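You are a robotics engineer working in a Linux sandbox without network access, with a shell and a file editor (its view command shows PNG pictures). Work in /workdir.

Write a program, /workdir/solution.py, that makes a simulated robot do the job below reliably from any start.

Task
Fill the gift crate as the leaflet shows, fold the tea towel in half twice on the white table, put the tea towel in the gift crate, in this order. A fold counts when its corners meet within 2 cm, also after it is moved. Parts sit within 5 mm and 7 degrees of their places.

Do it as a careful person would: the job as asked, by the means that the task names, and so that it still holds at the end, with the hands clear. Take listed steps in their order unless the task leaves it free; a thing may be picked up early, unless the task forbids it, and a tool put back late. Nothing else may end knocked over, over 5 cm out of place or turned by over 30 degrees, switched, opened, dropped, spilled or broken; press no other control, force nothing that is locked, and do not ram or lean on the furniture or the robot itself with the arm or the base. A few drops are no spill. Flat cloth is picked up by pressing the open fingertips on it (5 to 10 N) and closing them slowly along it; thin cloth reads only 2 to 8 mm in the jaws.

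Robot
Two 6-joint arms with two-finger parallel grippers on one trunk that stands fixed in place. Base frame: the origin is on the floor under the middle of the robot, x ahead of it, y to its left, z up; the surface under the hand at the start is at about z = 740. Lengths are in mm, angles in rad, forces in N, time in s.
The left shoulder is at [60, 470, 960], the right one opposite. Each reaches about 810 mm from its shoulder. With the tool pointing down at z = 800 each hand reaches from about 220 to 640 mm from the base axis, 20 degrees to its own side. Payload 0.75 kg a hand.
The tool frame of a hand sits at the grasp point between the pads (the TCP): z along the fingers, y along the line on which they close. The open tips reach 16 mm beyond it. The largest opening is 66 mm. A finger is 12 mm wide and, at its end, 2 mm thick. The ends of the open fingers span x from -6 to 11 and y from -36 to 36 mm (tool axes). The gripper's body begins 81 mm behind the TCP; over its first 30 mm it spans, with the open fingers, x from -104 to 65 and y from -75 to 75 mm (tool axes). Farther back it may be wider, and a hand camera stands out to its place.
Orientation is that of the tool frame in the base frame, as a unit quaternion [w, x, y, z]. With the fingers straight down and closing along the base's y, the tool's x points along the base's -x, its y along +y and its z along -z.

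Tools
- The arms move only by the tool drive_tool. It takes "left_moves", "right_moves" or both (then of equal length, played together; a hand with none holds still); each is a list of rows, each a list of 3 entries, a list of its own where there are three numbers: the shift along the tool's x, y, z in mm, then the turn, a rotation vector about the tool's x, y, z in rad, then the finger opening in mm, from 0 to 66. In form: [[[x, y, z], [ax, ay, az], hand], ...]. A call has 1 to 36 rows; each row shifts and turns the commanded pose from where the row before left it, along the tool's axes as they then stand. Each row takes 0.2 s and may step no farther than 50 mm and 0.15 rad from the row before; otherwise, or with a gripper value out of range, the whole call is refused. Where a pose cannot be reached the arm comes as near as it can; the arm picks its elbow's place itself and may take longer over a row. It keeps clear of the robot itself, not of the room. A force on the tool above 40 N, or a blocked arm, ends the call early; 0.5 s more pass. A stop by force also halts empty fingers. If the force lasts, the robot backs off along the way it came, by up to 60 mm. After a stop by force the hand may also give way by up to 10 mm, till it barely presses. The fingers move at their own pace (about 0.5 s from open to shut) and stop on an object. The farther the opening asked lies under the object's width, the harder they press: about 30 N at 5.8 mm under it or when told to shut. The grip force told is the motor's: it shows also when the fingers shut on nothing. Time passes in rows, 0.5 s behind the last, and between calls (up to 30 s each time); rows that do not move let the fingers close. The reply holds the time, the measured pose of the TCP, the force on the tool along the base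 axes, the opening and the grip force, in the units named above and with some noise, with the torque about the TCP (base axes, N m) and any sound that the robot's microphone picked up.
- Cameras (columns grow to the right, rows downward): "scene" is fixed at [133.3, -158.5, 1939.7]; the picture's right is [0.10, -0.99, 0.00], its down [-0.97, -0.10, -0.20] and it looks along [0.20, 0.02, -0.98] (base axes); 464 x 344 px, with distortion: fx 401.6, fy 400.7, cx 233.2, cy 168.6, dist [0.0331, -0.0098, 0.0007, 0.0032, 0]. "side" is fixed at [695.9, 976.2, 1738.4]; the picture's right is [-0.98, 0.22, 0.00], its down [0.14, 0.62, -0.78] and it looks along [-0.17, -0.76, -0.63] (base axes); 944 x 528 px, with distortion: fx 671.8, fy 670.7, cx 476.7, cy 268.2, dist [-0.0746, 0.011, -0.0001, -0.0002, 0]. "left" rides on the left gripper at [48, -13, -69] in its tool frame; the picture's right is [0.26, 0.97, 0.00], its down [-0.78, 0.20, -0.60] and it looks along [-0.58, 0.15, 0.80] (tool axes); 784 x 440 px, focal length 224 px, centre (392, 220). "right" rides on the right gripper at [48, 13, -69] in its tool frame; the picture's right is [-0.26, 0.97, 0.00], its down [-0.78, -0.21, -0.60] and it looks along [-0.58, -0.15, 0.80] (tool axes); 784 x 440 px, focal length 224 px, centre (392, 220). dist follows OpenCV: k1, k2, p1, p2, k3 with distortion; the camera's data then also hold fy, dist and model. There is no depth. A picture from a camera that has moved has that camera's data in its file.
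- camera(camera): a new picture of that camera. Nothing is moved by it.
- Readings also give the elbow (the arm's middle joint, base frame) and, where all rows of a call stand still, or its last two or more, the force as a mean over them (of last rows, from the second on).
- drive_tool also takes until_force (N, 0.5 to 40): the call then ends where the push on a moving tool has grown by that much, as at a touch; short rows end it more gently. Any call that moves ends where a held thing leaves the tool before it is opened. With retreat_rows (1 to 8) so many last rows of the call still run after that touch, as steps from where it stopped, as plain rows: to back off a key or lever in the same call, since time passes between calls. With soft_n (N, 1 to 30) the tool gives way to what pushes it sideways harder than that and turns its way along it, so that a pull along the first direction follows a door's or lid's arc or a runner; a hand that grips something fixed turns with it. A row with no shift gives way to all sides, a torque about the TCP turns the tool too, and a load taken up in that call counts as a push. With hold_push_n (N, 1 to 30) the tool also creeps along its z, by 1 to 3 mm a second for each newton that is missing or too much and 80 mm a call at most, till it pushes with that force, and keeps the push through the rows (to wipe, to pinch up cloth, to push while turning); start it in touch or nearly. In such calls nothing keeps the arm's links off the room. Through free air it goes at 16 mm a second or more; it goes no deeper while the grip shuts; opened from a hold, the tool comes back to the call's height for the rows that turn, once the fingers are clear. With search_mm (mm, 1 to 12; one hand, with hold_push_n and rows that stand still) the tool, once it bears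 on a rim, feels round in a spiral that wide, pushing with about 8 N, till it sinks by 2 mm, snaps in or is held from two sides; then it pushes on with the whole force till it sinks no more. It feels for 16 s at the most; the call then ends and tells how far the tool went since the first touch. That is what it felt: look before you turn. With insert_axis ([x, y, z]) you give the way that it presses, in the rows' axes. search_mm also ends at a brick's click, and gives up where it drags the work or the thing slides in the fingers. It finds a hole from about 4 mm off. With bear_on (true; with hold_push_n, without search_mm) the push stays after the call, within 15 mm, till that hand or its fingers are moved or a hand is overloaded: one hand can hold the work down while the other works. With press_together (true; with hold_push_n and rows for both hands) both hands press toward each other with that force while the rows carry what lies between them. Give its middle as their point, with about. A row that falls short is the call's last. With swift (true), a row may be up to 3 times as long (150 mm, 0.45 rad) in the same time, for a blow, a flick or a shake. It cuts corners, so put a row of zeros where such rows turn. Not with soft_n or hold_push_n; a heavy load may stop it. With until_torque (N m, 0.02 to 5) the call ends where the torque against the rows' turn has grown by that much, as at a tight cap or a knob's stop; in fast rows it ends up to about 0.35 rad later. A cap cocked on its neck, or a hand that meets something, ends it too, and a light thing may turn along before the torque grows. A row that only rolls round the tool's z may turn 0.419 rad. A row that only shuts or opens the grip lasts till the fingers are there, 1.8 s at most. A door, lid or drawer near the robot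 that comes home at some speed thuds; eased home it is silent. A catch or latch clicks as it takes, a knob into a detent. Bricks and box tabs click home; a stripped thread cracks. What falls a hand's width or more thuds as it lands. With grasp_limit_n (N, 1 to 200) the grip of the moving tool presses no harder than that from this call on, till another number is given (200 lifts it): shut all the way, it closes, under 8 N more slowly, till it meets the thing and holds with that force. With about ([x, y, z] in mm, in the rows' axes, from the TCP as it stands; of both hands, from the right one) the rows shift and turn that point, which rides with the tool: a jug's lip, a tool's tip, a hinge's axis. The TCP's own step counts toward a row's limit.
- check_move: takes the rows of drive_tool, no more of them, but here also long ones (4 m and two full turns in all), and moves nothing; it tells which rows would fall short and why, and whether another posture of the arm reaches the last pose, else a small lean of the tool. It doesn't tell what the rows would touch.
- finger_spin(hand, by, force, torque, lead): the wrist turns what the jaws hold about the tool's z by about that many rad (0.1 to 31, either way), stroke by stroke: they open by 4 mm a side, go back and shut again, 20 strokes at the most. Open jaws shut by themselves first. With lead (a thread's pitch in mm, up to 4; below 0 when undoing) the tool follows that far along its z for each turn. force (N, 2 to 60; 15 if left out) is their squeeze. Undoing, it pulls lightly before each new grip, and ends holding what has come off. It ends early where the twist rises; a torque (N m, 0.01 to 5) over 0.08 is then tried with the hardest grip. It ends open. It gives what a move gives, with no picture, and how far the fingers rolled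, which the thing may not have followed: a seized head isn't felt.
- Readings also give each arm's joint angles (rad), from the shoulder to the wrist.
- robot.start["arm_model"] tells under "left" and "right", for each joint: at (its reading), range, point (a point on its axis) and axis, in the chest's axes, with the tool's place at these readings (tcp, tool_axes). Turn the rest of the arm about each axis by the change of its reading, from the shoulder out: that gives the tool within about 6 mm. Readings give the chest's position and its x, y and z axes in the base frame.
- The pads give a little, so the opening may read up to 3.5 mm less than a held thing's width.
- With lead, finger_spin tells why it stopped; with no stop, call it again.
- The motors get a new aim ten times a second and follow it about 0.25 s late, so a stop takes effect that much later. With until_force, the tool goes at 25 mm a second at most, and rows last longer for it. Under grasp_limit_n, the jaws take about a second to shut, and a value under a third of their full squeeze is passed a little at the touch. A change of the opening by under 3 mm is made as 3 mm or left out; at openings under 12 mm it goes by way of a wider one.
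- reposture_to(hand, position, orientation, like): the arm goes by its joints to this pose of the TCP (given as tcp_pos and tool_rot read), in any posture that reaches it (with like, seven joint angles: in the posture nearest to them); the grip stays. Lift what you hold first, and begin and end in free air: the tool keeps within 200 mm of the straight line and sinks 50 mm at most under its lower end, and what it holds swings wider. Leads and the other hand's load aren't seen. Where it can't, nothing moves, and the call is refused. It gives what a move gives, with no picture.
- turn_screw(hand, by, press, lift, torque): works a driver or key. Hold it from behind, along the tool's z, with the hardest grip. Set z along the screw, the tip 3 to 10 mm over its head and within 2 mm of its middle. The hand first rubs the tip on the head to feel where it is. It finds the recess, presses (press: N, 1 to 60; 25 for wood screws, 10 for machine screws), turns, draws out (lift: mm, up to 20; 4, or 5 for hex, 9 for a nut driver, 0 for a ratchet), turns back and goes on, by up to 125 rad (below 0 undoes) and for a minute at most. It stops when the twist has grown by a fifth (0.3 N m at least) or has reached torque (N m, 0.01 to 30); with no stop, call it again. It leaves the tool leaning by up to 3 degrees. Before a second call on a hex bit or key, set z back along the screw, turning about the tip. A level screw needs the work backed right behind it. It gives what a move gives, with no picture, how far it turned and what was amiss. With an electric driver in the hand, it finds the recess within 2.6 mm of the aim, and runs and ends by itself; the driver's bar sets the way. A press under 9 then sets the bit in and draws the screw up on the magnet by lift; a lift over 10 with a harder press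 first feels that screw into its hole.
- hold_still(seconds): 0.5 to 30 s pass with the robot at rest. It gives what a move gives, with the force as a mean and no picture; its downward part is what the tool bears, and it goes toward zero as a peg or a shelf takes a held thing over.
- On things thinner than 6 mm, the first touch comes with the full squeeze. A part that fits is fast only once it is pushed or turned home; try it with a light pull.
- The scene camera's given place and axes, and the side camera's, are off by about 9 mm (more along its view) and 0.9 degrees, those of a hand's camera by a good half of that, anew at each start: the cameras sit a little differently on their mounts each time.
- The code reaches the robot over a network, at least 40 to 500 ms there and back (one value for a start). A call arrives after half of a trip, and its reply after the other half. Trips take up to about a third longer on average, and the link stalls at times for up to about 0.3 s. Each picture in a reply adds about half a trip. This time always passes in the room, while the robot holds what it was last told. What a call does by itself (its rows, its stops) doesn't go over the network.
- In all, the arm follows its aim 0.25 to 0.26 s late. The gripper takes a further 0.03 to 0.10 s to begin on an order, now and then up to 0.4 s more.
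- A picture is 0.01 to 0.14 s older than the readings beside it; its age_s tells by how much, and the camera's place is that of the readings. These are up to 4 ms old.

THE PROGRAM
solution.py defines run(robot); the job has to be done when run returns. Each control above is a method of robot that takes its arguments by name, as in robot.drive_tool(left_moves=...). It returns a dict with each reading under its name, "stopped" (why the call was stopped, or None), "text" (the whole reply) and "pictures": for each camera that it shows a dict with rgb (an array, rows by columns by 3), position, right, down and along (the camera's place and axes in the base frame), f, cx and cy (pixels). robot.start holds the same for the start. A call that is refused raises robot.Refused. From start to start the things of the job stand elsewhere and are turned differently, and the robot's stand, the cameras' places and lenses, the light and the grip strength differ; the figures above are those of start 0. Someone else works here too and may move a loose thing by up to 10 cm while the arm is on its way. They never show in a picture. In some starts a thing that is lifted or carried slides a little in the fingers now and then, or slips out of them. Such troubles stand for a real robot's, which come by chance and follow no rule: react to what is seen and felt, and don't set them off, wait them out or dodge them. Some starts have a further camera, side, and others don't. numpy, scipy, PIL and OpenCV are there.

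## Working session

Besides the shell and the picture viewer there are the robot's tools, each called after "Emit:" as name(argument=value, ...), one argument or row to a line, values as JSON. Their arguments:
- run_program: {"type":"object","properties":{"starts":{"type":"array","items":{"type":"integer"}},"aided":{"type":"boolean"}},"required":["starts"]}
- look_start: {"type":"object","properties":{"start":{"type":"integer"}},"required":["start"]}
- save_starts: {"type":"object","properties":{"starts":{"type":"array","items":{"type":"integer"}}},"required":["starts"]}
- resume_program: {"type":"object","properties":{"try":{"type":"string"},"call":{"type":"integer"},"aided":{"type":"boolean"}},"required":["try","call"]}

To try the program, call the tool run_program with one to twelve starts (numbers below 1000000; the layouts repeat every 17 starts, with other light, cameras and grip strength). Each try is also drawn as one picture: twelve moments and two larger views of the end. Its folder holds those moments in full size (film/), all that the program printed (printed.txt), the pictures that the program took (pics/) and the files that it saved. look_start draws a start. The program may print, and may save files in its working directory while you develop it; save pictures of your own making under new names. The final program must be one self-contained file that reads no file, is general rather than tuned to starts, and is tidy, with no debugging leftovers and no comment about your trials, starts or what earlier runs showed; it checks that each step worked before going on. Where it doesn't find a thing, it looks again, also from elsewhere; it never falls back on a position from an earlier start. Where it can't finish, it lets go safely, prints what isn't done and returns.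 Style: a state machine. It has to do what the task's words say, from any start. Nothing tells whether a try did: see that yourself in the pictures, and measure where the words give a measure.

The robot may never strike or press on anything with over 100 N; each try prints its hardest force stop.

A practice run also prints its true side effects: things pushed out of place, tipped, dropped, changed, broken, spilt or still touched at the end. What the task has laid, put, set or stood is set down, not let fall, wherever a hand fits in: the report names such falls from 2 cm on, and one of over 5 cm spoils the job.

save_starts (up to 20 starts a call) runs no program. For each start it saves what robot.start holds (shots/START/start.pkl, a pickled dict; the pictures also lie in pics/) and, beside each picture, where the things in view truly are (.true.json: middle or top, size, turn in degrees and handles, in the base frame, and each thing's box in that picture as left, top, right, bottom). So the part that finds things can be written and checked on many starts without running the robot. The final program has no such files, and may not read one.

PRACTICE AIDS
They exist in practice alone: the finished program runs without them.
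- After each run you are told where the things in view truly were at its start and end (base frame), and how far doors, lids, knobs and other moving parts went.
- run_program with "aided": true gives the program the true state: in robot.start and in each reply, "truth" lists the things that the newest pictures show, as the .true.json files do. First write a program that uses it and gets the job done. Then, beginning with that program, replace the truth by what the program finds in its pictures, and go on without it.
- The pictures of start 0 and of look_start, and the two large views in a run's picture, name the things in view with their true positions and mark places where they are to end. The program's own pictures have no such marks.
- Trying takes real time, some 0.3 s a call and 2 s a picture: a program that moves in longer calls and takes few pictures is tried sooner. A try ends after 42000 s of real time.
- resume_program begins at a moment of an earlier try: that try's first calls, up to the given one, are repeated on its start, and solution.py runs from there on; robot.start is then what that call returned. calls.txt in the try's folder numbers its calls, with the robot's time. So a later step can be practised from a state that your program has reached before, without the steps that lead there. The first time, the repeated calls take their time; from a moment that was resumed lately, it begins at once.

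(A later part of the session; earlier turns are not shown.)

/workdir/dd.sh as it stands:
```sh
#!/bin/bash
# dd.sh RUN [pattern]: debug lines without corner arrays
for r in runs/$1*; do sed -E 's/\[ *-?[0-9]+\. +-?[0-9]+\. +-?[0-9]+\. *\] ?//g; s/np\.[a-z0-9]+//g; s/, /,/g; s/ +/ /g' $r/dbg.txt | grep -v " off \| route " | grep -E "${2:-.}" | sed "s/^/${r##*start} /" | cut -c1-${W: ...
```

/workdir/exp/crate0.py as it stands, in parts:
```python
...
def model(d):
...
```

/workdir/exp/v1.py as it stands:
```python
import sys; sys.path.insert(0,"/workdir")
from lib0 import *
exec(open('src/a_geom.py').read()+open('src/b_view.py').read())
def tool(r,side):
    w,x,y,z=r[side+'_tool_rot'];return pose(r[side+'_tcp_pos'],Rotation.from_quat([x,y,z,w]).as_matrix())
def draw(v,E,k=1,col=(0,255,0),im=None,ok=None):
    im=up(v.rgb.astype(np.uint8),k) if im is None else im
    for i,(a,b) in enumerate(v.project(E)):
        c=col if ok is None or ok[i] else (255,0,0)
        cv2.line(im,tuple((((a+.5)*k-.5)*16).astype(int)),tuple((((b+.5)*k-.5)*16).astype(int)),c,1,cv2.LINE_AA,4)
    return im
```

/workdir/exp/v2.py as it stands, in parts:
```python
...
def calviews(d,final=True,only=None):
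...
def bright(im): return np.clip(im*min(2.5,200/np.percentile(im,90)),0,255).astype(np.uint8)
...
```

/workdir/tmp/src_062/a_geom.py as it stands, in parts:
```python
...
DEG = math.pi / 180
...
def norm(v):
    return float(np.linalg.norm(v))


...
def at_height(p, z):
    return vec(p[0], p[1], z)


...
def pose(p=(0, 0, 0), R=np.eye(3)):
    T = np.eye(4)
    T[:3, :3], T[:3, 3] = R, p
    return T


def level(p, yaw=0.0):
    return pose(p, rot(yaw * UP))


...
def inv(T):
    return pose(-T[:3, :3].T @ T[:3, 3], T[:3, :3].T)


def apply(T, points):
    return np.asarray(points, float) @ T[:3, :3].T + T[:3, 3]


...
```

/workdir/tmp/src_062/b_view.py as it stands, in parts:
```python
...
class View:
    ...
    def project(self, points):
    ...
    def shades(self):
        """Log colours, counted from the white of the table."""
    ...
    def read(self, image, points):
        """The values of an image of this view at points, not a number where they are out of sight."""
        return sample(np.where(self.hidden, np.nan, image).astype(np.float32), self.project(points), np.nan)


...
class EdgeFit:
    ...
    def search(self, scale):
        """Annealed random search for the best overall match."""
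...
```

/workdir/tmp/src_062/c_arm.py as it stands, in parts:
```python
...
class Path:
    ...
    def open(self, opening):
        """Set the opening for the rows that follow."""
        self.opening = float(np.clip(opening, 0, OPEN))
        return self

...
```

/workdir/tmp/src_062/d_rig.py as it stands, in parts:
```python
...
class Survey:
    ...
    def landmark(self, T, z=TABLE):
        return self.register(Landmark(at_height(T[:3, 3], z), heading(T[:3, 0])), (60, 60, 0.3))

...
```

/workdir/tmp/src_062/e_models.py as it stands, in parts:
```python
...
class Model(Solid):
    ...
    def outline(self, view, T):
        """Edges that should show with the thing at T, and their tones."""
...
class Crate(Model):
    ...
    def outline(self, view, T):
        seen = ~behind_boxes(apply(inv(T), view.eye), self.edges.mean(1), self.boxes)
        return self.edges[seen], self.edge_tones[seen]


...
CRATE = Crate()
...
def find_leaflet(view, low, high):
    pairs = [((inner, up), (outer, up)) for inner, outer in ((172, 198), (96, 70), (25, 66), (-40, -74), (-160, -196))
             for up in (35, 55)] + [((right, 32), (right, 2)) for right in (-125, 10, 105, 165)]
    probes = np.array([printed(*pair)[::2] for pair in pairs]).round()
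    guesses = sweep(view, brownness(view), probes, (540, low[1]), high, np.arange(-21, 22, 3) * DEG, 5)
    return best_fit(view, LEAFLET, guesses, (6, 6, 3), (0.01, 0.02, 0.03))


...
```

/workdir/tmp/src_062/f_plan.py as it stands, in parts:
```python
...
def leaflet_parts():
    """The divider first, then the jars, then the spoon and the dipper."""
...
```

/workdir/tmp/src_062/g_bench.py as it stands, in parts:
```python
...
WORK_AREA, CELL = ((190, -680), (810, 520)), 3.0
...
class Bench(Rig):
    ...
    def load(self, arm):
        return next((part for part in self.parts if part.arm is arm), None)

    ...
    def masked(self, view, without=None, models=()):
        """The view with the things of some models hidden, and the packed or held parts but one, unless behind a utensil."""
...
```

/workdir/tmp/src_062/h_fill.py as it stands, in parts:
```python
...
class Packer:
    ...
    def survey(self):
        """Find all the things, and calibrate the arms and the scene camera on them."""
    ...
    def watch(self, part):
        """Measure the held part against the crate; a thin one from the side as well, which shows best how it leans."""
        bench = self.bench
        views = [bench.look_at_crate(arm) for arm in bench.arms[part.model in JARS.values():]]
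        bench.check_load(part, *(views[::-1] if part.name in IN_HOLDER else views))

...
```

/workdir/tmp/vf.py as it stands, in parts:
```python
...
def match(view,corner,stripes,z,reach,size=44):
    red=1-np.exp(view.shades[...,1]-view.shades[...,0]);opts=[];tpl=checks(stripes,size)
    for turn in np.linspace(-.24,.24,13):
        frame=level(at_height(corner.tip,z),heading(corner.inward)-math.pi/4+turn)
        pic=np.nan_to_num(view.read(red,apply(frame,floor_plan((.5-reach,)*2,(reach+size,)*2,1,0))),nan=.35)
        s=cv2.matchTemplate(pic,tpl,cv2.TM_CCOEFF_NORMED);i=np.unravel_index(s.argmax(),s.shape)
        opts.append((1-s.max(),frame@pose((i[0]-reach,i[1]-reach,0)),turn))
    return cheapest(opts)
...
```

```bash
cd /workdir; cat > tmp/ut.py <<'E'
import glob,re,sys
for d in sorted(glob.glob('runs/054*')+glob.glob('runs/06[013-9]*')):
    try: L=open(d+'/dbg.txt').read().split('\n')
    except: continue
    out=[];cur=None
    for l in L:
        m=re.search(r'\] (pick|place) (\w+( jar)?)',l)
        if m:
            cur=m[2]
            if cur in('spoon','dipper','divider'): out.append((' | ' if m[1]=='pick' else '')+m[1][:2]+'-'+cur[:3]+(('/'+l.split('/')[-1]) if m[1]=='pick' else ''))
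        if cur in('spoon','dipper','divider'):
            if 'hand over' in l: out.append('ho/'+l.split('/')[2].split()[0])
            if '  plant' in l: out.append('p')
            if '  thread' in l: out.append('t')
            if '  sink' in l and not re.search('sink 0 0',l): out.append('s')
            if 'NOT SEATED' in l: out.append('NS')
            if 'TROUBLE' in l: out.append('T:'+' '.join(l.split('TROUBLE')[1].split()[1:5])[:16])
        if 'CYCLE 1' in l: break
    print(d[5:8],d.split('start')[1],'L%d'%(int(d.split('start')[1])%17),' '.join(out)[:330])
E
python tmp/ut.py
```

```text
054 170 L0  | pi-div/w6 ho/w6 pl-div t  | pi-spo/w7 ho/w4 pl-spo  | pi-dip/w7 ho/w19 pl-dip s s s s s s
054 171 L1  | pi-div/w6 ho/w6 pl-div t  | pi-spo/w7 ho/w4 pl-spo  | pi-dip/w7 ho/w19 pl-dip
054 172 L2  | pi-div/w6 ho/w6 pl-div t  | pi-spo/w7 ho/w4 pl-spo s s s s s s s s s s s s s s s s s  | pi-dip/w7 ho/w19 pl-dip
054 173 L3  | pi-div/w6 ho/w6 pl-div t  | pi-spo/w7 ho/w4 pl-spo  | pi-dip/w7 ho/w19 pl-dip
054 174 L4  | pi-div/w6 ho/w6 pl-div t  | pi-spo/w7 ho/w4 pl-spo  | pi-dip/w7 ho/w19 pl-dip s s s s s s s s NS  | pi-dip/w19 T:the fingers miss T:no hand can take T:no hand can take T:no hand can take  | pi-dip/w7 T:it is not where T:no hand can take T:no hand can take T:it is nowhere to
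054 175 L5  | pi-div/w6 ho/w6 pl-div t  | pi-spo/w7 ho/w4 pl-spo  | pi-dip/w7 ho/w19 pl-dip
054 177 L7  | pi-div/w6 ho/w6 pl-div t  | pi-spo/w7 ho/w4 pl-spo  | pi-dip/w7 ho/w19 pl-dip
054 178 L8  | pi-div/w6 ho/w6 pl-div t  | pi-spo/w7 ho/w4 pl-spo  | pi-dip/w7 ho/w19 pl-dip
054 181 L11  | pi-div/w6 ho/w6 pl-div t  | pi-spo/w7 ho/w4 pl-spo  | pi-dip/w7 ho/w19 pl-dip
054 182 L12  | pi-div/w6 ho/w6 pl-div t  | pi-spo/w7 ho/w4 pl-spo  | pi-dip/w7 ho/w19 pl-dip T:it does not lie
054 185 L15  | pi-div/w6 ho/w6 pl-div t t  | pi-spo/w7 ho/w4 pl-spo s s s s s s  | pi-dip/w7 ho/w19 pl-dip s s s s s s s s s s s s s s s s s s NS  | pi-dip/w19 pl-dip
054 186 L16  | pi-div/w6 ho/w6 pl-div t  | pi-spo/w7 ho/w4 pl-spo s s  | pi-dip/w7 ho/w19 pl-dip
060 187 L0  | pi-div/w6 ho/w6 pl-div t  | pi-spo/w7 ho/w4 pl-spo  | pi-dip/w7 ho/w19 pl-dip
060 189 L2  | pi-div/w6 ho/w6 pl-div t  | pi-spo/w7 ho/w4 pl-spo  | pi-dip/w7 ho/w19 pl-dip T:it is out of T:row 1 steps fart T:row 1 steps fart
060 191 L4  | pi-div/w6 ho/w6 pl-div t  | pi-spo/w7 ho/w4 pl-spo  | pi-dip/w7 ho/w19 pl-dip s s s s
060 193 L6  | pi-div/w6 ho/w6 pl-div t  | pi-spo/w4 ho/w7 pl-spo s s s s s s s s s  | pi-dip/w7 ho/w19 pl-dip s s s s s s s s s s s s s s s s s s s s s s s s s
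060 194 L7  | pi-div/w6 ho/w6 pl-div t  | pi-spo/w7 ho/w4 pl-spo  | pi-dip/w7 ho/w19 pl-dip
060 196 L9  | pi-div/w6 ho/w6 pl-div t  | pi-spo/w20 T:it is not where  | pi-spo/w7 ho/w4 pl-spo  | pi-dip/w7 ho/w19 pl-dip
060 197 L10  | pi-div/w6 ho/w6 pl-div t  | pi-spo/w7 ho/w4 pl-spo s s s s s s  | pi-dip/w7 ho/w19 pl-dip
060 199 L12  | pi-div/w6 ho/w6 pl-div t  | pi-spo/w7 ho/w4 pl-spo s s s s s s s s  | pi-dip/w7 ho/w19 pl-dip T:the hands cannot T:row 1 steps fart T:row 1 steps fart
060 200 L13  | pi-div/w6 ho/w6 pl-div t  | pi-spo/w7 ho/w4 pl-spo  | pi-dip/w7 ho/w19 pl-dip T:it is out of T:row 1 steps fart T:row 1 steps fart
060 201 L14  | pi-div/w6 ho/w6 pl-div t  | pi-spo/w7 ho/w4 pl-spo s s s s s s  | pi-dip/w7 ho/w19 pl-dip
060 202 L15  | pi-div/w6 ho/w6 pl-div t  | pi-spo/w7 ho/w4 pl-spo  | pi-dip/w7 ho/w19 pl-dip T:it has left the
060 220 L16  | pi-div/w6 ho/w6 pl-div t  | pi-spo/w7 ho/w4 pl-spo s s s s s s  | pi-dip/w7 ho/w19 pl-dip
061 377 L3  | pi-div/w6 T:stopped in row 4  | pi-div/w6 ho/w6 pl-div t  | pi-spo/w7 ho/w4 pl-spo p  | pi-dip/w7 ho/w19 pl-dip p
061 378 L4  | pi-div/w6 ho/w6 pl-div t  | pi-spo/w7 ho/w4 pl-spo p s s s s s  | pi-dip/w7 ho/w19 pl-dip p NS T:no hand can take T:it is out of T:it is out of T:it is out of T:it is out of T:it is out of T:it is out of NS
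061 379 L5  | pi-div/w6 ho/w6 pl-div t  | pi-spo/w7 ho/w4 pl-spo p  | pi-dip/w7 ho/w19 pl-dip p NS
061 380 L6  | pi-div/w6 ho/w6 pl-div t  | pi-spo/w7 ho/w4 pl-spo p  | pi-dip/w7 ho/w19 pl-dip p
061 382 L8  | pi-div/w6 ho/w6 pl-div t  | pi-spo/w7 ho/w4 pl-spo p  | pi-dip/w7 ho/w19 pl-dip p
061 383 L9  | pi-div/w6 ho/w6 pl-div t  | pi-spo/w7 ho/w4 pl-spo p  | pi-dip/w7 ho/w19 pl-dip p
061 385 L11  | pi-div/w6 ho/w6 pl-div t  | pi-spo/w7 ho/w4 pl-spo p p p p p  | pi-dip/w7 ho/w19 pl-dip p NS T:no hand can take T:no hand can take T:it is nowhere to T:it is nowhere to T:no hand can take T:it is nowhere to T:no hand can take
061 386 L12  | pi-div/w6 ho/w6 pl-div t t t T:stopped in row 4 pl-div T:stopped in row 3 pl-div T:stopped in row 3 pl-div T:stopped in row 3 pl-div T:stopped in row 3 pl-div T:stopped in row 3 pl-div T:stopped in row 2 pl-div T:stopped in row 3  | pi-spo/w7 ho/w4 pl-spo p  | pi-dip/w7 ho/w19 pl-dip p NS T:no hand can take NS T:no hand can t
061 387 L13  | pi-div/w6 ho/w6 pl-div t  | pi-spo/w7 ho/w4 pl-spo p p p p p p p p  | pi-dip/w7 ho/w19 pl-dip p s s s
061 388 L14  | pi-div/w6 T:there is no room T:there is no room T:there is no room T:there is no room T:there is no room T:there is no room T:there is no room T:there is no room T:no hand can take T:it is nowhere to T:it is nowhere to T:it is nowhere to T:it is nowhere to T:it is nowhere to T:it is nowhere to T:it is nowhere to  | pi-spo/w7 
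061 389 L15  | pi-div/w6 ho/w6 pl-div t  | pi-spo/w7 ho/w4 pl-spo p p s s s s s s s s s s s s s s NS  | pi-spo/w4 T:the fingers miss  | pi-spo/w7 T:the fingers miss  | pi-spo/w7 T:the fingers miss  | pi-spo/w7 T:the fingers miss  | pi-spo/w7 T:the fingers miss  | pi-spo/w7 T:the fingers miss  | pi-spo/w7 T:the fingers miss  | pi-spo/w7 T:st
061 390 L16  | pi-div/w6 ho/w6 pl-div t  | pi-spo/w7 ho/w4 pl-spo p p p p  | pi-dip/w7 ho/w19 pl-dip p NS  | pi-spo/w4 pl-spo p
```

```bash
cd /workdir; W=220 ./dd.sh 061_start388 | cut -d' ' -f2- | grep -v " rec \| crate " | head -24; cat > tmp/uw.py <<'E'
"collect the watch() views of utensil / divider placements"
exec(open('exp/v2.py').read())
import re
NAMES = {'divider': 'crate divider', 'spoon': 'jam spoon', 'dipper': 'syrup dipper'}
def cases(d,names=('spoon','dipper')):
    cps=pickle.load(open(f'runs/{d}/cp.pkl','rb'));L=open(f'runs/{d}/dbg.txt').read().split('\n');out=[];cur=None
    for l in L:
        m=re.match(r'\[(\d+) \S+ (.*)',l)
        if not m: continue
        n=int(m[1])
        if m[2].startswith('=='):
            cur=None
            if m[2]=='== PLACE' and n in cps and cps[n]['part'] in names and cps[n]['state']=='PLACE': cur=dict(run=d,cp=cps[n],ns=[],ev=[]);out.append(cur)
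        elif cur is not None and m[2].strip().startswith('load right'): cur['ns'].append(n)
        elif cur is not None and re.match(r'\s*(plant|thread|sink)',m[2]): cur['ev'].append(n)
    return out
if __name__=='__main__':
  for d in sorted(glob.glob('runs/06[01]*')):
    d=d[5:]
    for c in cases(d,('spoon','dipper','divider')): print(d,c['cp']['part'],c['ns'])
E
python tmp/uw.py | cut -c1-150 | tail -42
```

```text
[0 0s] == SURVEY
[4 6s] places [13. 0.6] [5.1 0.2] [7.6 2.6] [3.9 1.4] [7.6 0.8] [10.8 -1.5] [10.6 -1.5] [274. 496.] [ 512.57 -231.42] [453.76 64.06 740. ]
[6 9s] search None 0.58 [ 443.72 -341.5 739.74]
[8 13s] acquire right 0.58 106 0.88 [-5.3 -0.4 -1.1 2.5 1.1 -0.1]
[19 32s] acquire left 0.72 77 0.7 [-10.4 -8.3 -4.5 -2. -0.8 8.4]
[25 41s] places [1.5 0.4] [-0.9 -1.3] [-0.4 -0.5] [-0.8 -1.3] [-0.2 -0.7] [ 0.9 -0.3] [ 1.1 -0.2] [265. 490.] [ 506.06 -234.01] [445.18 63.5 740. ]
[25 41s] == NEXT_PART
[25 41s] == PICK
[25 41s] pick divider left /15/w6
[27 45s] sight divider 71 0.74 [ 0.9 4.9 -3.3 1. 0.6 -0.5] err [ 2.4 5.3 -3.3 -0.1 1.2 0. ]
[29 47s] sight divider 78 0.74 [-0.2 -2. 2.1 1.6 1.4 0.4] err [ 2.1 3.3 -1.1 0.3 3.3 0. ]
[32 50s] sight divider 99 0.54 [ 1.1 -0.5 0.2 -1.8 -1. -0.1] err [ 3.2 2.8 -0.9 0.2 1.3 0. ]
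[34 54s] closed 4.8 [ 0.7 0.5 -2.5 -0.3 -0.1 0.1]
[36 56s] load left divider 4.8 34 0.62 [-0.2 0.7 -0.5 -0.8 -1. 0.4] err [ 2.4 2.7 -0.2 -0.5 2.4 1. ] [-4.2 -2.8 -0.2]
[36 56s] == CARRY
[36 56s] == HAND_OVER
[36 56s] == SET_ASIDE
[36 56s] TROUBLE SET_ASIDE there is no room to set it down [('set_aside',1894)]
[39 56s] == RESCUE_PART
[44 65s] follow [ 0. 0.7 1.3 -0.5 -0.2 0.2]
[45 65s] load left divider 4.8 35 0.89 [-0.1 0.5 -0.5 -0.5 1.1 0. ] err [ 3.2 1.3 0.4 -0.6 15.2 15. ] [-1.6 -1.8 0.4]
[45 65s] == CARRY
[45 65s] == HAND_OVER
[45 65s] == SET_ASIDE
061_start377 divider [80, 85, 93]
061_start377 spoon [264, 269, 274]
061_start377 dipper [308, 313, 318]
061_start378 divider [50, 53, 61]
061_start378 spoon [231, 235, 241]
061_start378 dipper [284, 288, 292]
061_start379 divider [53, 58, 66]
061_start379 spoon [226, 231, 237]
061_start379 dipper [271, 276, 280]
061_start380 divider [52, 57, 65]
061_start380 spoon [235, 240, 246]
061_start380 dipper [282, 287, 292]
061_start382 divider [52, 57, 65]
061_start382 spoon [239, 244, 249]
061_start382 dipper [282, 287, 291]
061_start383 divider [51, 56, 64]
061_start383 spoon [430, 434, 440]
061_start383 dipper [475, 480, 486]
061_start385 divider [51, 56, 64]
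061_start385 spoon [230, 235, 242, 246, 253, 258, 265, 269, 276, 281, 287]
061_start385 dipper [322, 326, 330]
061_start386 divider [75, 80, 87, 90, 94, 102, 105, 110, 118, 121, 126]
061_start386 divider [143, 148]
061_start386 divider [167, 171]
061_start386 divider [188, 193]
061_start386 divider [212, 217]
061_start386 divider [234, 239]
061_start386 divider [257, 262]
061_start386 divider [280, 285]
061_start386 spoon [459, 464, 469]
061_start386 dipper [509, 514, 519]
061_start387 divider [52, 56, 64]
061_start387 spoon [280, 285, 292, 297, 304, 309, 315, 320, 327, 332, 338, 343, 350, 354, 360, 364, 370]
061_start387 dipper [405, 409, 415]
061_start388 spoon [1261, 1266, 1272]
061_start389 divider [52, 55, 63]
061_start389 spoon [258, 262, 269, 274, 278]
061_start389 dipper [910, 914, 919, 924, 928]
061_start390 divider [54, 58, 66]
061_start390 spoon [209, 214, 219, 224, 231, 236, 242, 245, 251]
061_start390 dipper [289, 294, 300]
061_start390 spoon [374, 379, 385]
```

```bash
cd /workdir; grep -n "sweep(view, brownness(view), probes, (540" -r tmp/src_0* src | cut -c1-120; cat > tmp/t1.py <<'E'
exec(open('exp/v2.py').read())
def dbg(*a): pass
for d in sorted(glob.glob('runs/061*')):
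    d=d[5:]
    V=calviews(d,final=False,only=[4]);v=V[4]
    f=find_leaflet(v,*WORK_AREA);t=[x for k,x in v.truth.items() if 'leaf' in k or 'instr' in k]
    print(d,f and (f.pose[:2,3].round(),round(f.merit,2)),[(np.round(x['centre']),x['yaw']) for x in t][:1])
E
python tmp/t1.py
```

```text
tmp/src_062/e_models.py:237:    guesses = sweep(view, brownness(view), probes, (540, low[1]), high, np.arange(-21, 22, 3
tmp/src_062pre/e_models.py:237:    guesses = sweep(view, brownness(view), probes, (540, low[1]), high, np.arange(-21, 22
src/e_models.py:237:    guesses = sweep(view, brownness(view), probes, (540, low[1]), high, np.arange(-21, 22, 3) * DEG,
061_start377 (array([669., 127.]), 0.86) []
061_start378 (array([639.,  47.]), 0.82) [(array([722.,  34., 873.]), -96.0)]
061_start379 (array([631.,  62.]), 0.76) []
061_start380 (array([699., 135.]), 0.87) []
061_start382 (array([610.,  51.]), 0.83) [(array([734.,  36., 873.]), -90.0)]
061_start383 (array([634., 120.]), 0.85) [(array([724., 133., 873.]), -92.0)]
061_start385 (array([708., 132.]), 0.82) []
061_start386 None []
061_start387 (array([644.,  72.]), 0.82) []
061_start388 None [(array([786.,  64., 873.]), -93.0)]
061_start389 (array([676., 105.]), 0.71) [(array([739.,  68., 873.]), -92.0)]
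061_start390 (array([639., -51.]), 0.78) [(array([725., -52., 873.]), -88.0)]
```

```bash
cd /workdir; cat > tmp/uw2.py <<'E'
exec(open('tmp/uw.py').read().split("if __name__")[0])
def dbg(*a): pass
PARTS=leaflet_parts()
class RB: Refused=type("R",(Exception,),{})
_r=RB();_r.start,_=load(0);BENCH=Bench(_r)
def prepare(c):
    "list of (left view, right view, tool pose, crate pose, truth middle in crate frame, tilt)"
    cp=c['cp'];b=BENCH;C=cp['crate'];b.marks[CRATE]=b.survey.landmark(C)
    for p,q in zip(b.parts,cp['parts']):
        p.packed=q['packed'];p.arm=None;p.pose=q['pose']
        if p.name==cp['part']: part=p;p.in_hand=q['in_hand'];p.grip=p.grips[q['grip']]
    ns=[(n-1,n) for n in c['ns']];V=calviews(c['run'],final=False,only=[k for p in ns for k in p]);out=[]
    for l,r in ns:
        if l not in V or r not in V: continue
        vs=[]
        for v in (V[l],V[r]):
            fit=CRATE.fit(b.masked(v),C,(4,4,2),0.012,pose(v.tool[:3,3]))
            if fit.count>=15 and fit.score>0.38: D=C@inv(fit.pose);v.T=D@v.T;v.tool=D@v.tool
            vs.append(v)
        th=vs[1].truth;t,k=th[NAMES[part.name]],th['gift crate']
        out.append((*vs,vs[1].tool,C,apply(inv(level(at_height(k['centre'],740),k['yaw']*DEG)),t['centre']),t['tilt'],r))
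    return part,out
def show(part,v,T,half=60,zoom=4,extra=()):
    c=v.project(apply(T,part.model.middle)).astype(int);im=cv2.resize(bright(np.ascontiguousarray(v.rgb)),None,fx=zoom,fy=zoom,interpolation=cv2.INTER_CUBIC)
    for TT,col in ((T,(0,255,0)),)+tuple(extra):
        e,_=part.model.outline(v,TT)
        for p in v.project(apply(TT,e.mean(1))): cv2.circle(im,tuple(((p+.5)*zoom).astype(int)),1,col,-1)
    im=cv2.copyMakeBorder(im,*[half*zoom]*4,cv2.BORDER_CONSTANT);x,y=c*zoom
    return im[y:y+2*half*zoom,x:x+2*half*zoom]
E
cat > tmp/t1.py <<'E'
exec(open('tmp/uw2.py').read())
ims=[]
for d,ks in (('061_start389',(0,2,3,4)),('061_start387',(0,2,4,6))):
    c=cases(d,('spoon',))[0];part,W=prepare(c)
    for k in ks:
        l,r,tool,C,mid,tilt,n=W[k];T=tool@part.in_hand
        ims.append(np.vstack([show(part,l,T,50,3),show(part,r,T,75,2)]))
        print(d,n,(apply(inv(C)@T,part.model.middle)-mid).round(1),tilt,round(norm(l.eye-T[:3,3])))
cv2.imwrite('tmp/a.png',np.vstack([np.hstack(ims[:4]),np.hstack(ims[4:])])[...,::-1])
E
python tmp/t1.py
```

```text
061_start389 258 [-1.2  0.3  2.7] 1 312
061_start389 269 [-2.1 -0.3  3.9] 2 319
061_start389 274 [-1.9  0.5  3.4] 6 321
061_start389 278 [-2.1 -0.1  3.5] 9 332
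061_start387 280 [ 2.2 -0.7  7.4] 1 240
061_start387 292 [ 2.5 -0.7  6.7] 1 241
061_start387 304 [2.4 0.1 7.7] 0 244
061_start387 315 [2.1 0.1 7.6] 1 244
```

View /workdir/tmp/a.png

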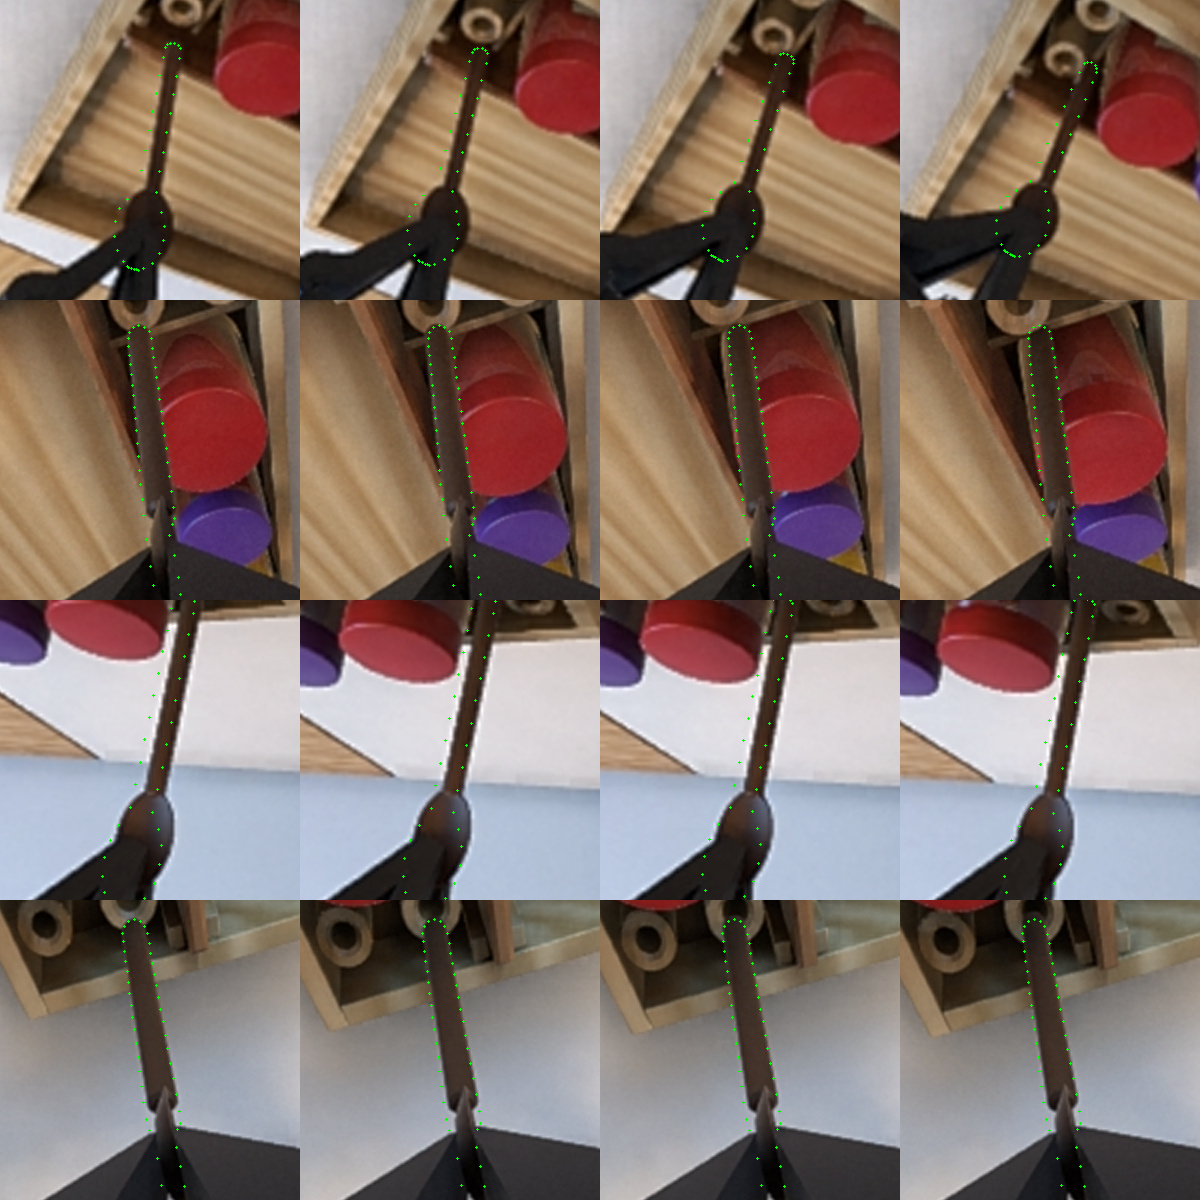

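```bash
cd /workdir; sed -n 1,240p src/b_view.py
```

```text
# --------------------------------------------------------------------------
# Pictures, and fitting the edges of a model to them
# --------------------------------------------------------------------------

TABLE = 740.0
# Direction (degrees) in the plane of log red and log blue over green, its tolerance, and full strength.
HUES = {"red": (2, 13, 0.7), "purple": (66, 18, 0.5), "yellow": (-83, 11, 0.6), "green": (-148, 25, 0.4),
        "wood": (-50, 24, 0.24), "cream": (-80, 35, 0.14)}


def camera_pose(picture):
    axes = np.column_stack([picture["right"], picture["down"], picture["along"]])
    return pose(picture["position"], Rotation.from_matrix(axes).as_matrix())


def sample(image, pixels, outside=0):
    """Bilinear lookup of an image at an array of pixel places."""
    flat = np.clip(np.nan_to_num(pixels), -1e4, 1e4).astype(np.float32).reshape(-1, 2)
    padded = np.pad(flat, ((0, 512 - len(flat) % 512), (0, 0))).reshape(-1, 512, 2)
    values = cv2.remap(image, padded, None, cv2.INTER_LINEAR, borderValue=(outside,) * 4)
    values = values.reshape((-1,) + image.shape[2:])[:len(flat)]
    return values.reshape(np.shape(pixels)[:-1] + image.shape[2:])


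class View:
    """A picture with its camera. `hidden` marks what the robot itself covers."""

    def __init__(self, picture, T=None, tints=None):
        self.tints = [] if tints is None else tints  # how white has looked in this camera's pictures
        self.rgb = np.asarray(picture["rgb"], np.float32)
        self.T = camera_pose(picture) if T is None else T
        self.focal = vec(picture["f"], picture.get("fy", picture["f"]))
        self.centre = vec(picture["cx"], picture["cy"]) - 0.5
        self.dist = np.asarray(picture.get("dist", np.zeros(5)), float)
        self.hidden = np.zeros(self.rgb.shape[:2], np.uint8)

    @property
    def eye(self):
        return self.T[:3, 3]

    def project(self, points):
        c = (np.asarray(points, float) - self.eye) @ self.T[:3, :3]
        u = np.clip(c[..., :2] / np.maximum(c[..., 2:], 1e-3), -30, 30)
        if self.dist.any():
            k1, k2, p1, p2, k3 = self.dist
            x, y = u[..., :1], u[..., 1:]
            r = np.minimum(x * x + y * y, 1.5)
            skew = np.concatenate([2 * p1 * x * y + p2 * (r + 2 * x * x),
                                   p1 * (r + 2 * y * y) + 2 * p2 * x * y], -1)
            u = u * (1 + r * (k1 + r * (k2 + r * k3))) + skew
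        return u * self.focal + self.centre

    def rays(self, pixels):
        u = (np.asarray(pixels, float) - self.centre) / self.focal
        if self.dist.any():
            u = cv2.undistortPoints(u.reshape(-1, 1, 2), np.eye(3), self.dist).reshape(u.shape)
        return unit(np.concatenate([u, np.ones_like(u[..., :1])], -1) @ self.T[:3, :3].T)

    def on_plane(self, pixels, point, normal=UP):
        d = self.rays(pixels)
        return self.eye + d * (((point - self.eye) @ normal) / (d @ normal))[..., None]

    def on_level(self, pixels, z):
        return self.on_plane(pixels, z * UP)

    def shows(self, points):
        return sample(self.hidden, self.project(points), outside=255) == 0

    def cover(self, parts, margin=0):
        """A mask of the pixels that convex parts take up."""
        mask = np.zeros_like(self.hidden)
        for part in parts:
            depth = (part - self.eye) @ self.T[:3, 2] - 8
            front, back = depth > 0, depth <= 0
            share = depth[front, None] / (depth[front, None] - depth[back])
            cuts = part[front, None] + share[..., None] * (part[back] - part[front, None])
            if front.any():
                pixels = self.project(np.vstack([part[front], cuts.reshape(-1, 3)]))
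                hull = cv2.convexHull(np.round(pixels).astype(np.int32))
                cv2.fillConvexPoly(mask, hull, 255)
                cv2.polylines(mask, [hull], True, 255, 2 * margin + 1)
        return mask

    def shades(self):
        """Log colours, counted from the white of the table."""
        spots = floor_plan((260, -250), (620, 400), 6, TABLE).reshape(-1, 3)
        colours = sample(self.rgb, self.project(spots[self.shows(spots)]))
        if len(colours) < 500:
            colours = self.rgb[self.hidden == 0][::20]
        palest = colours.min(1)
        white = np.median(colours[palest >= np.percentile(palest, 65)], 0)
        self.tints.append(np.log((white + 1) / (white[1] + 1)))
        usual = np.median(self.tints, 0)
        white = (white[1] + 1) * np.exp(np.clip(self.tints[-1], usual - 0.05, usual + 0.05))
        return np.log(cv2.GaussianBlur(self.rgb, (0, 0), 0.6) / white + np.float32(0.04))

    def likeness(self, colour, where=...):
        """For each pixel, from 0 to 1, how much it has one of the HUES."""
        (hue, width, strength), shades = HUES[colour], self.shades[where]
        red, blue = (shades[..., i] - shades[..., 1] for i in (0, 2))
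        off = abs(wrap(np.arctan2(blue, red) - hue * DEG)) / DEG
        return ramp(off, 1.6 * width, width) * ramp(np.hypot(red, blue), 0.4 * strength, strength)

    def read(self, image, points):
        """The values of an image of this view at points, not a number where they are out of sight."""
        return sample(np.where(self.hidden, np.nan, image).astype(np.float32), self.project(points), np.nan)


def floor_plan(low, high, cell, z):
    """A level grid of points; the first index runs along x."""
    x, y = np.meshgrid(np.arange(low[0], high[0], cell), np.arange(low[1], high[1], cell), indexing="ij")
    return np.stack([x, y, np.full(x.shape, z)], -1).astype(float)


def behind_boxes(eye, points, boxes):
    """Which points are covered, seen from the eye, by axis-parallel boxes (low, high corner)."""
    boxes = np.asarray(boxes, float)
    d = (eye - points)[:, None] + 1e-9
    t0 = (boxes[:, 0] + 0.15 - points[:, None]) / d
    t1 = (boxes[:, 1] - 0.15 - points[:, None]) / d
    enter, leave = np.minimum(t0, t1).max(-1), np.maximum(t0, t1).min(-1)
    return ((enter < leave) & (leave > 0) & (enter < 1)).any(1)


def arc(centre, radius, count, first=0.0, last=2 * math.pi):
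    """Short edges along a level circle, anticlockwise."""
    angles = np.linspace(first, last, count + 1)
    radius = radius * (1 + (angles[1] - angles[0]) ** 2 / 11)
    p = np.asarray(centre, float) + radius * np.array([toward(a) for a in angles])
    return np.stack([p[:-1], p[1:]], 1)


# How the colour left of an edge differs from that on its right.
ANY = vec(0, 0, 0)
LIGHTER = vec(0.4, 0.4, 0.2)
DARKER = -LIGHTER
WARMER = vec(1.2, 0.3, -1.5)


class EdgeFit:
    """Finds the parameters that lay a model's edges onto those in a picture.

    `edges(x)` gives the edges (n, 2, 3) for parameters x, and `spread` is how far x may
    lie from zero. The result is `x`, its information matrix `info`, and the `share` of
    the `count` edges in sight that lie on an edge of the picture.
    """

    def __init__(self, view, edges, tones, spread, contrast=0.03):
        self.view, self.edges, self.contrast = view, edges, contrast
        self.spread = np.asarray(spread, float)
        self.x = np.zeros(len(spread))
        self.tones = np.broadcast_to(tones, (len(edges(self.x)), 3))
        self.info = np.zeros((len(spread),) * 2)
        self.share, self.count, self.score = 0.0, 0, 0.0
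        self.random = np.random.default_rng(0)
        for scale in (1.0, 0.3):
            if not self.measure(scale):
                return
            self.search(scale)
        for _ in range(2):
            if not self.measure(0.0):
                return
            self.refine()

    def measure(self, scale):
        """Edge strength across each edge in sight, and how the edge moves with x."""
        view, edges = self.view, self.edges(self.x)
        ends = view.project(edges)
        along = ends[:, 1] - ends[:, 0]
        use = view.shows(edges).all(1) & view.shows(edges.mean(1)) & (np.hypot(*along.T) > 0.7)
        self.used, self.count = use, int(use.sum())
        if self.count < 5:
            self.share = 0.0
            return False
        ends, along = ends[use], along[use]
        left = unit(along[:, ::-1] * (1, -1))
        moved = [view.project(self.edges(self.x + d)[use]).mean(1) for d in np.diag(self.spread * 1e-3)]
        self.slope = ((np.array(moved) - ends.mean(1)) * left).sum(-1).T / 1e-3
        self.reach = int(np.clip(3 * scale * np.linalg.norm(self.slope, axis=1).max(), 0, 70)) + 7
        spots = ends[:, :1] + np.linspace(0.1, 0.9, 7)[:, None] * along[:, None]
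        offsets = np.arange(-self.reach, self.reach + 0.1, 0.5)
        spots = spots[:, :, None] + offsets[:, None] * left[:, None, None]
        colours = sample(view.rgb, spots).mean(1)
        covered = ndimage.maximum_filter1d(sample(view.hidden, spots, outside=255).max(1), 7) > 0
        level = ndimage.uniform_filter1d(colours.mean(-1), 41, mode="nearest") + 20
        change = 2 * ndimage.gaussian_filter1d(colours, 1.5, axis=1, order=1) / level[..., None]
        tones = self.tones[use]
        signed = np.einsum("ikc,ic->ik", change, tones)
        either = np.hypot(change @ LIGHTER, change @ WARMER)
        self.strength = np.where(tones.any(1)[:, None], np.maximum(signed, 0), either) * ~covered
        self.covered = covered
        return True

    def search(self, scale):
        """Annealed random search for the best overall match."""
        merit = self.strength ** 2 / (self.strength ** 2 + (2 * self.contrast) ** 2)
        merit = (merit - 0.7 * ndimage.uniform_filter1d(merit, 25, mode="nearest")) * ~self.covered
        here = self.x / self.spread
        stiffness = self.slope.T @ self.slope / self.count
        rows = np.arange(self.count) * merit.shape[1]
        tries = self.random.normal(size=(4000, len(here))) * scale * 1.2
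        tries[0] = 0
        for blur in (4.0, 2.5, 1.6, 1.0, 0.6):
            blur = min(blur, self.reach / 8)
            field = ndimage.gaussian_filter1d(ndimage.maximum_filter1d(merit, 2 * int(blur) + 1), 1.5 * blur)
            jitter = np.linalg.cholesky(np.linalg.inv(stiffness / (0.5 * blur) ** 2 + np.eye(len(here)) * 9))
            for _ in range(2):
                index = np.clip(2 * (tries @ self.slope.T + self.reach) + 0.5, 0, merit.shape[1] - 1)
                score = field.ravel()[index.astype(int) + rows].mean(1) - 0.003 * ((here + tries) ** 2).sum(1)
                best = tries[np.argsort(-score)[:100]]
                offspring = np.repeat(best, 10, 0)
                tries = np.vstack([best, offspring + self.random.normal(size=offspring.shape) @ jitter.T])
        self.x = (here + best[0]) * self.spread

    def refine(self):
        """Robust least squares on the nearest strong edge."""
        s, rows = self.strength, np.arange(self.count)
        offsets = np.arange(s.shape[1]) / 2 - self.reach
        peaks = (s >= np.roll(s, 1, 1)) & (s > np.roll(s, -1, 1))
        k = np.clip((s * peaks * np.exp(-offsets ** 2 / 8)).argmax(1), 1, s.shape[1] - 2)
        before, top, after = s[rows, k - 1], s[rows, k], s[rows, k + 1]
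        found = offsets[k] + np.clip(0.25 * (after - before) / (2 * top - before - after + 1e-9), -0.3, 0.3)
        trust = top ** 2 / (top ** 2 + self.contrast ** 2)
        # Blur lets a thing seem to swell or shrink, which is one more unknown.
        slope, here = np.c_[self.slope, np.full(self.count, 0.3)], np.r_[self.x / self.spread, 0]
        step = np.zeros(len(here))
        for width in (2.0, 1.2, 0.8, 0.6):
            weight = trust / (1 + ((found - slope @ step) / width) ** 2) ** 2 / 0.5 ** 2
            info = (slope.T * weight) @ slope
            step = np.linalg.solve(info + np.eye(len(here)), slope.T @ (weight * found) - here)
        self.x = (here + step)[:-1] * self.spread
        info = info - np.outer(info[-1], info[-1]) / (info[-1, -1] + 1)
        self.info = info[:-1, :-1] / np.outer(self.spread, self.spread)
        self.miss = found - slope @ step
        self.matched = (abs(self.miss) < 1.0) & (top > 0.6 * self.contrast)
        self.share = float(self.matched.mean())
        self.score = float((trust * np.exp(-self.miss ** 2)).mean())
```

```bash
cd /workdir; cat > tmp/t1.py <<'E'
exec(open('tmp/uw2.py').read())
out=[]
for d in sorted(glob.glob('runs/06[01]*')):
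    for c in cases(d[5:],('spoon','dipper')):
        part,W=prepare(c)
        b=BENCH;part.arm=None
        W=[(b.masked(l,part),b.masked(r,part),*rest) for l,r,*rest in W[:7]]
        for w in W:
            for v in w[:2]: v.rgb=v.rgb.astype(np.uint8);v.shades;v.picture=None;v.truth=None;v.rd=None;v.__dict__['shades']=v.shades.astype(np.float16)
        k=len(out);out.append(k)
        pickle.dump((d[5:],part.name,part.in_hand,part.grips.index(part.grip),[(l.__dict__,r.__dict__,*rest) for l,r,*rest in W]),open(f'tmp/uc_{k}.pkl','wb'))
print(len(out))
E
time python tmp/t1.py; du -sh tmp/uc_0.pkl; df -h /workdir | tail -1
```

```text
/dev/vda        252G   22G   60G  27% /Traceback (most recent call last):
  File "/workdir/tmp/t1.py", line 7, in <module>
    W=[(b.masked(l,part),b.masked(r,part),*rest) for l,r,*rest in W[:7]]
        ~~~~~~~~^^^^^^^^
  File "src/g_bench.py", line 227, in masked
    view, depth = copy.copy(view), distance(without) + 5 if without and without.name in IN_HOLDER else math.inf
                                   ~~~~~~~~^^^^^^^^^
  File "src/g_bench.py", line 226, in distance
    return norm((self.place_of(part)[:3, 3] - view.eye)[:2])
                 ~~~~~~~~~~~~~^^^^^^
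  File "src/g_bench.py", line 221, in place_of
    return self.crate @ part.home if part.packed else part.arm.pose @ part.in_hand
                                                      ^^^^^^^^^^^^^
AttributeError: 'NoneType' object has no attribute 'pose'

real	0m0.848s
user	0m1.295s
sys	0m0.059s
du: cannot access 'tmp/uc_0.pkl': No such file or directory
```

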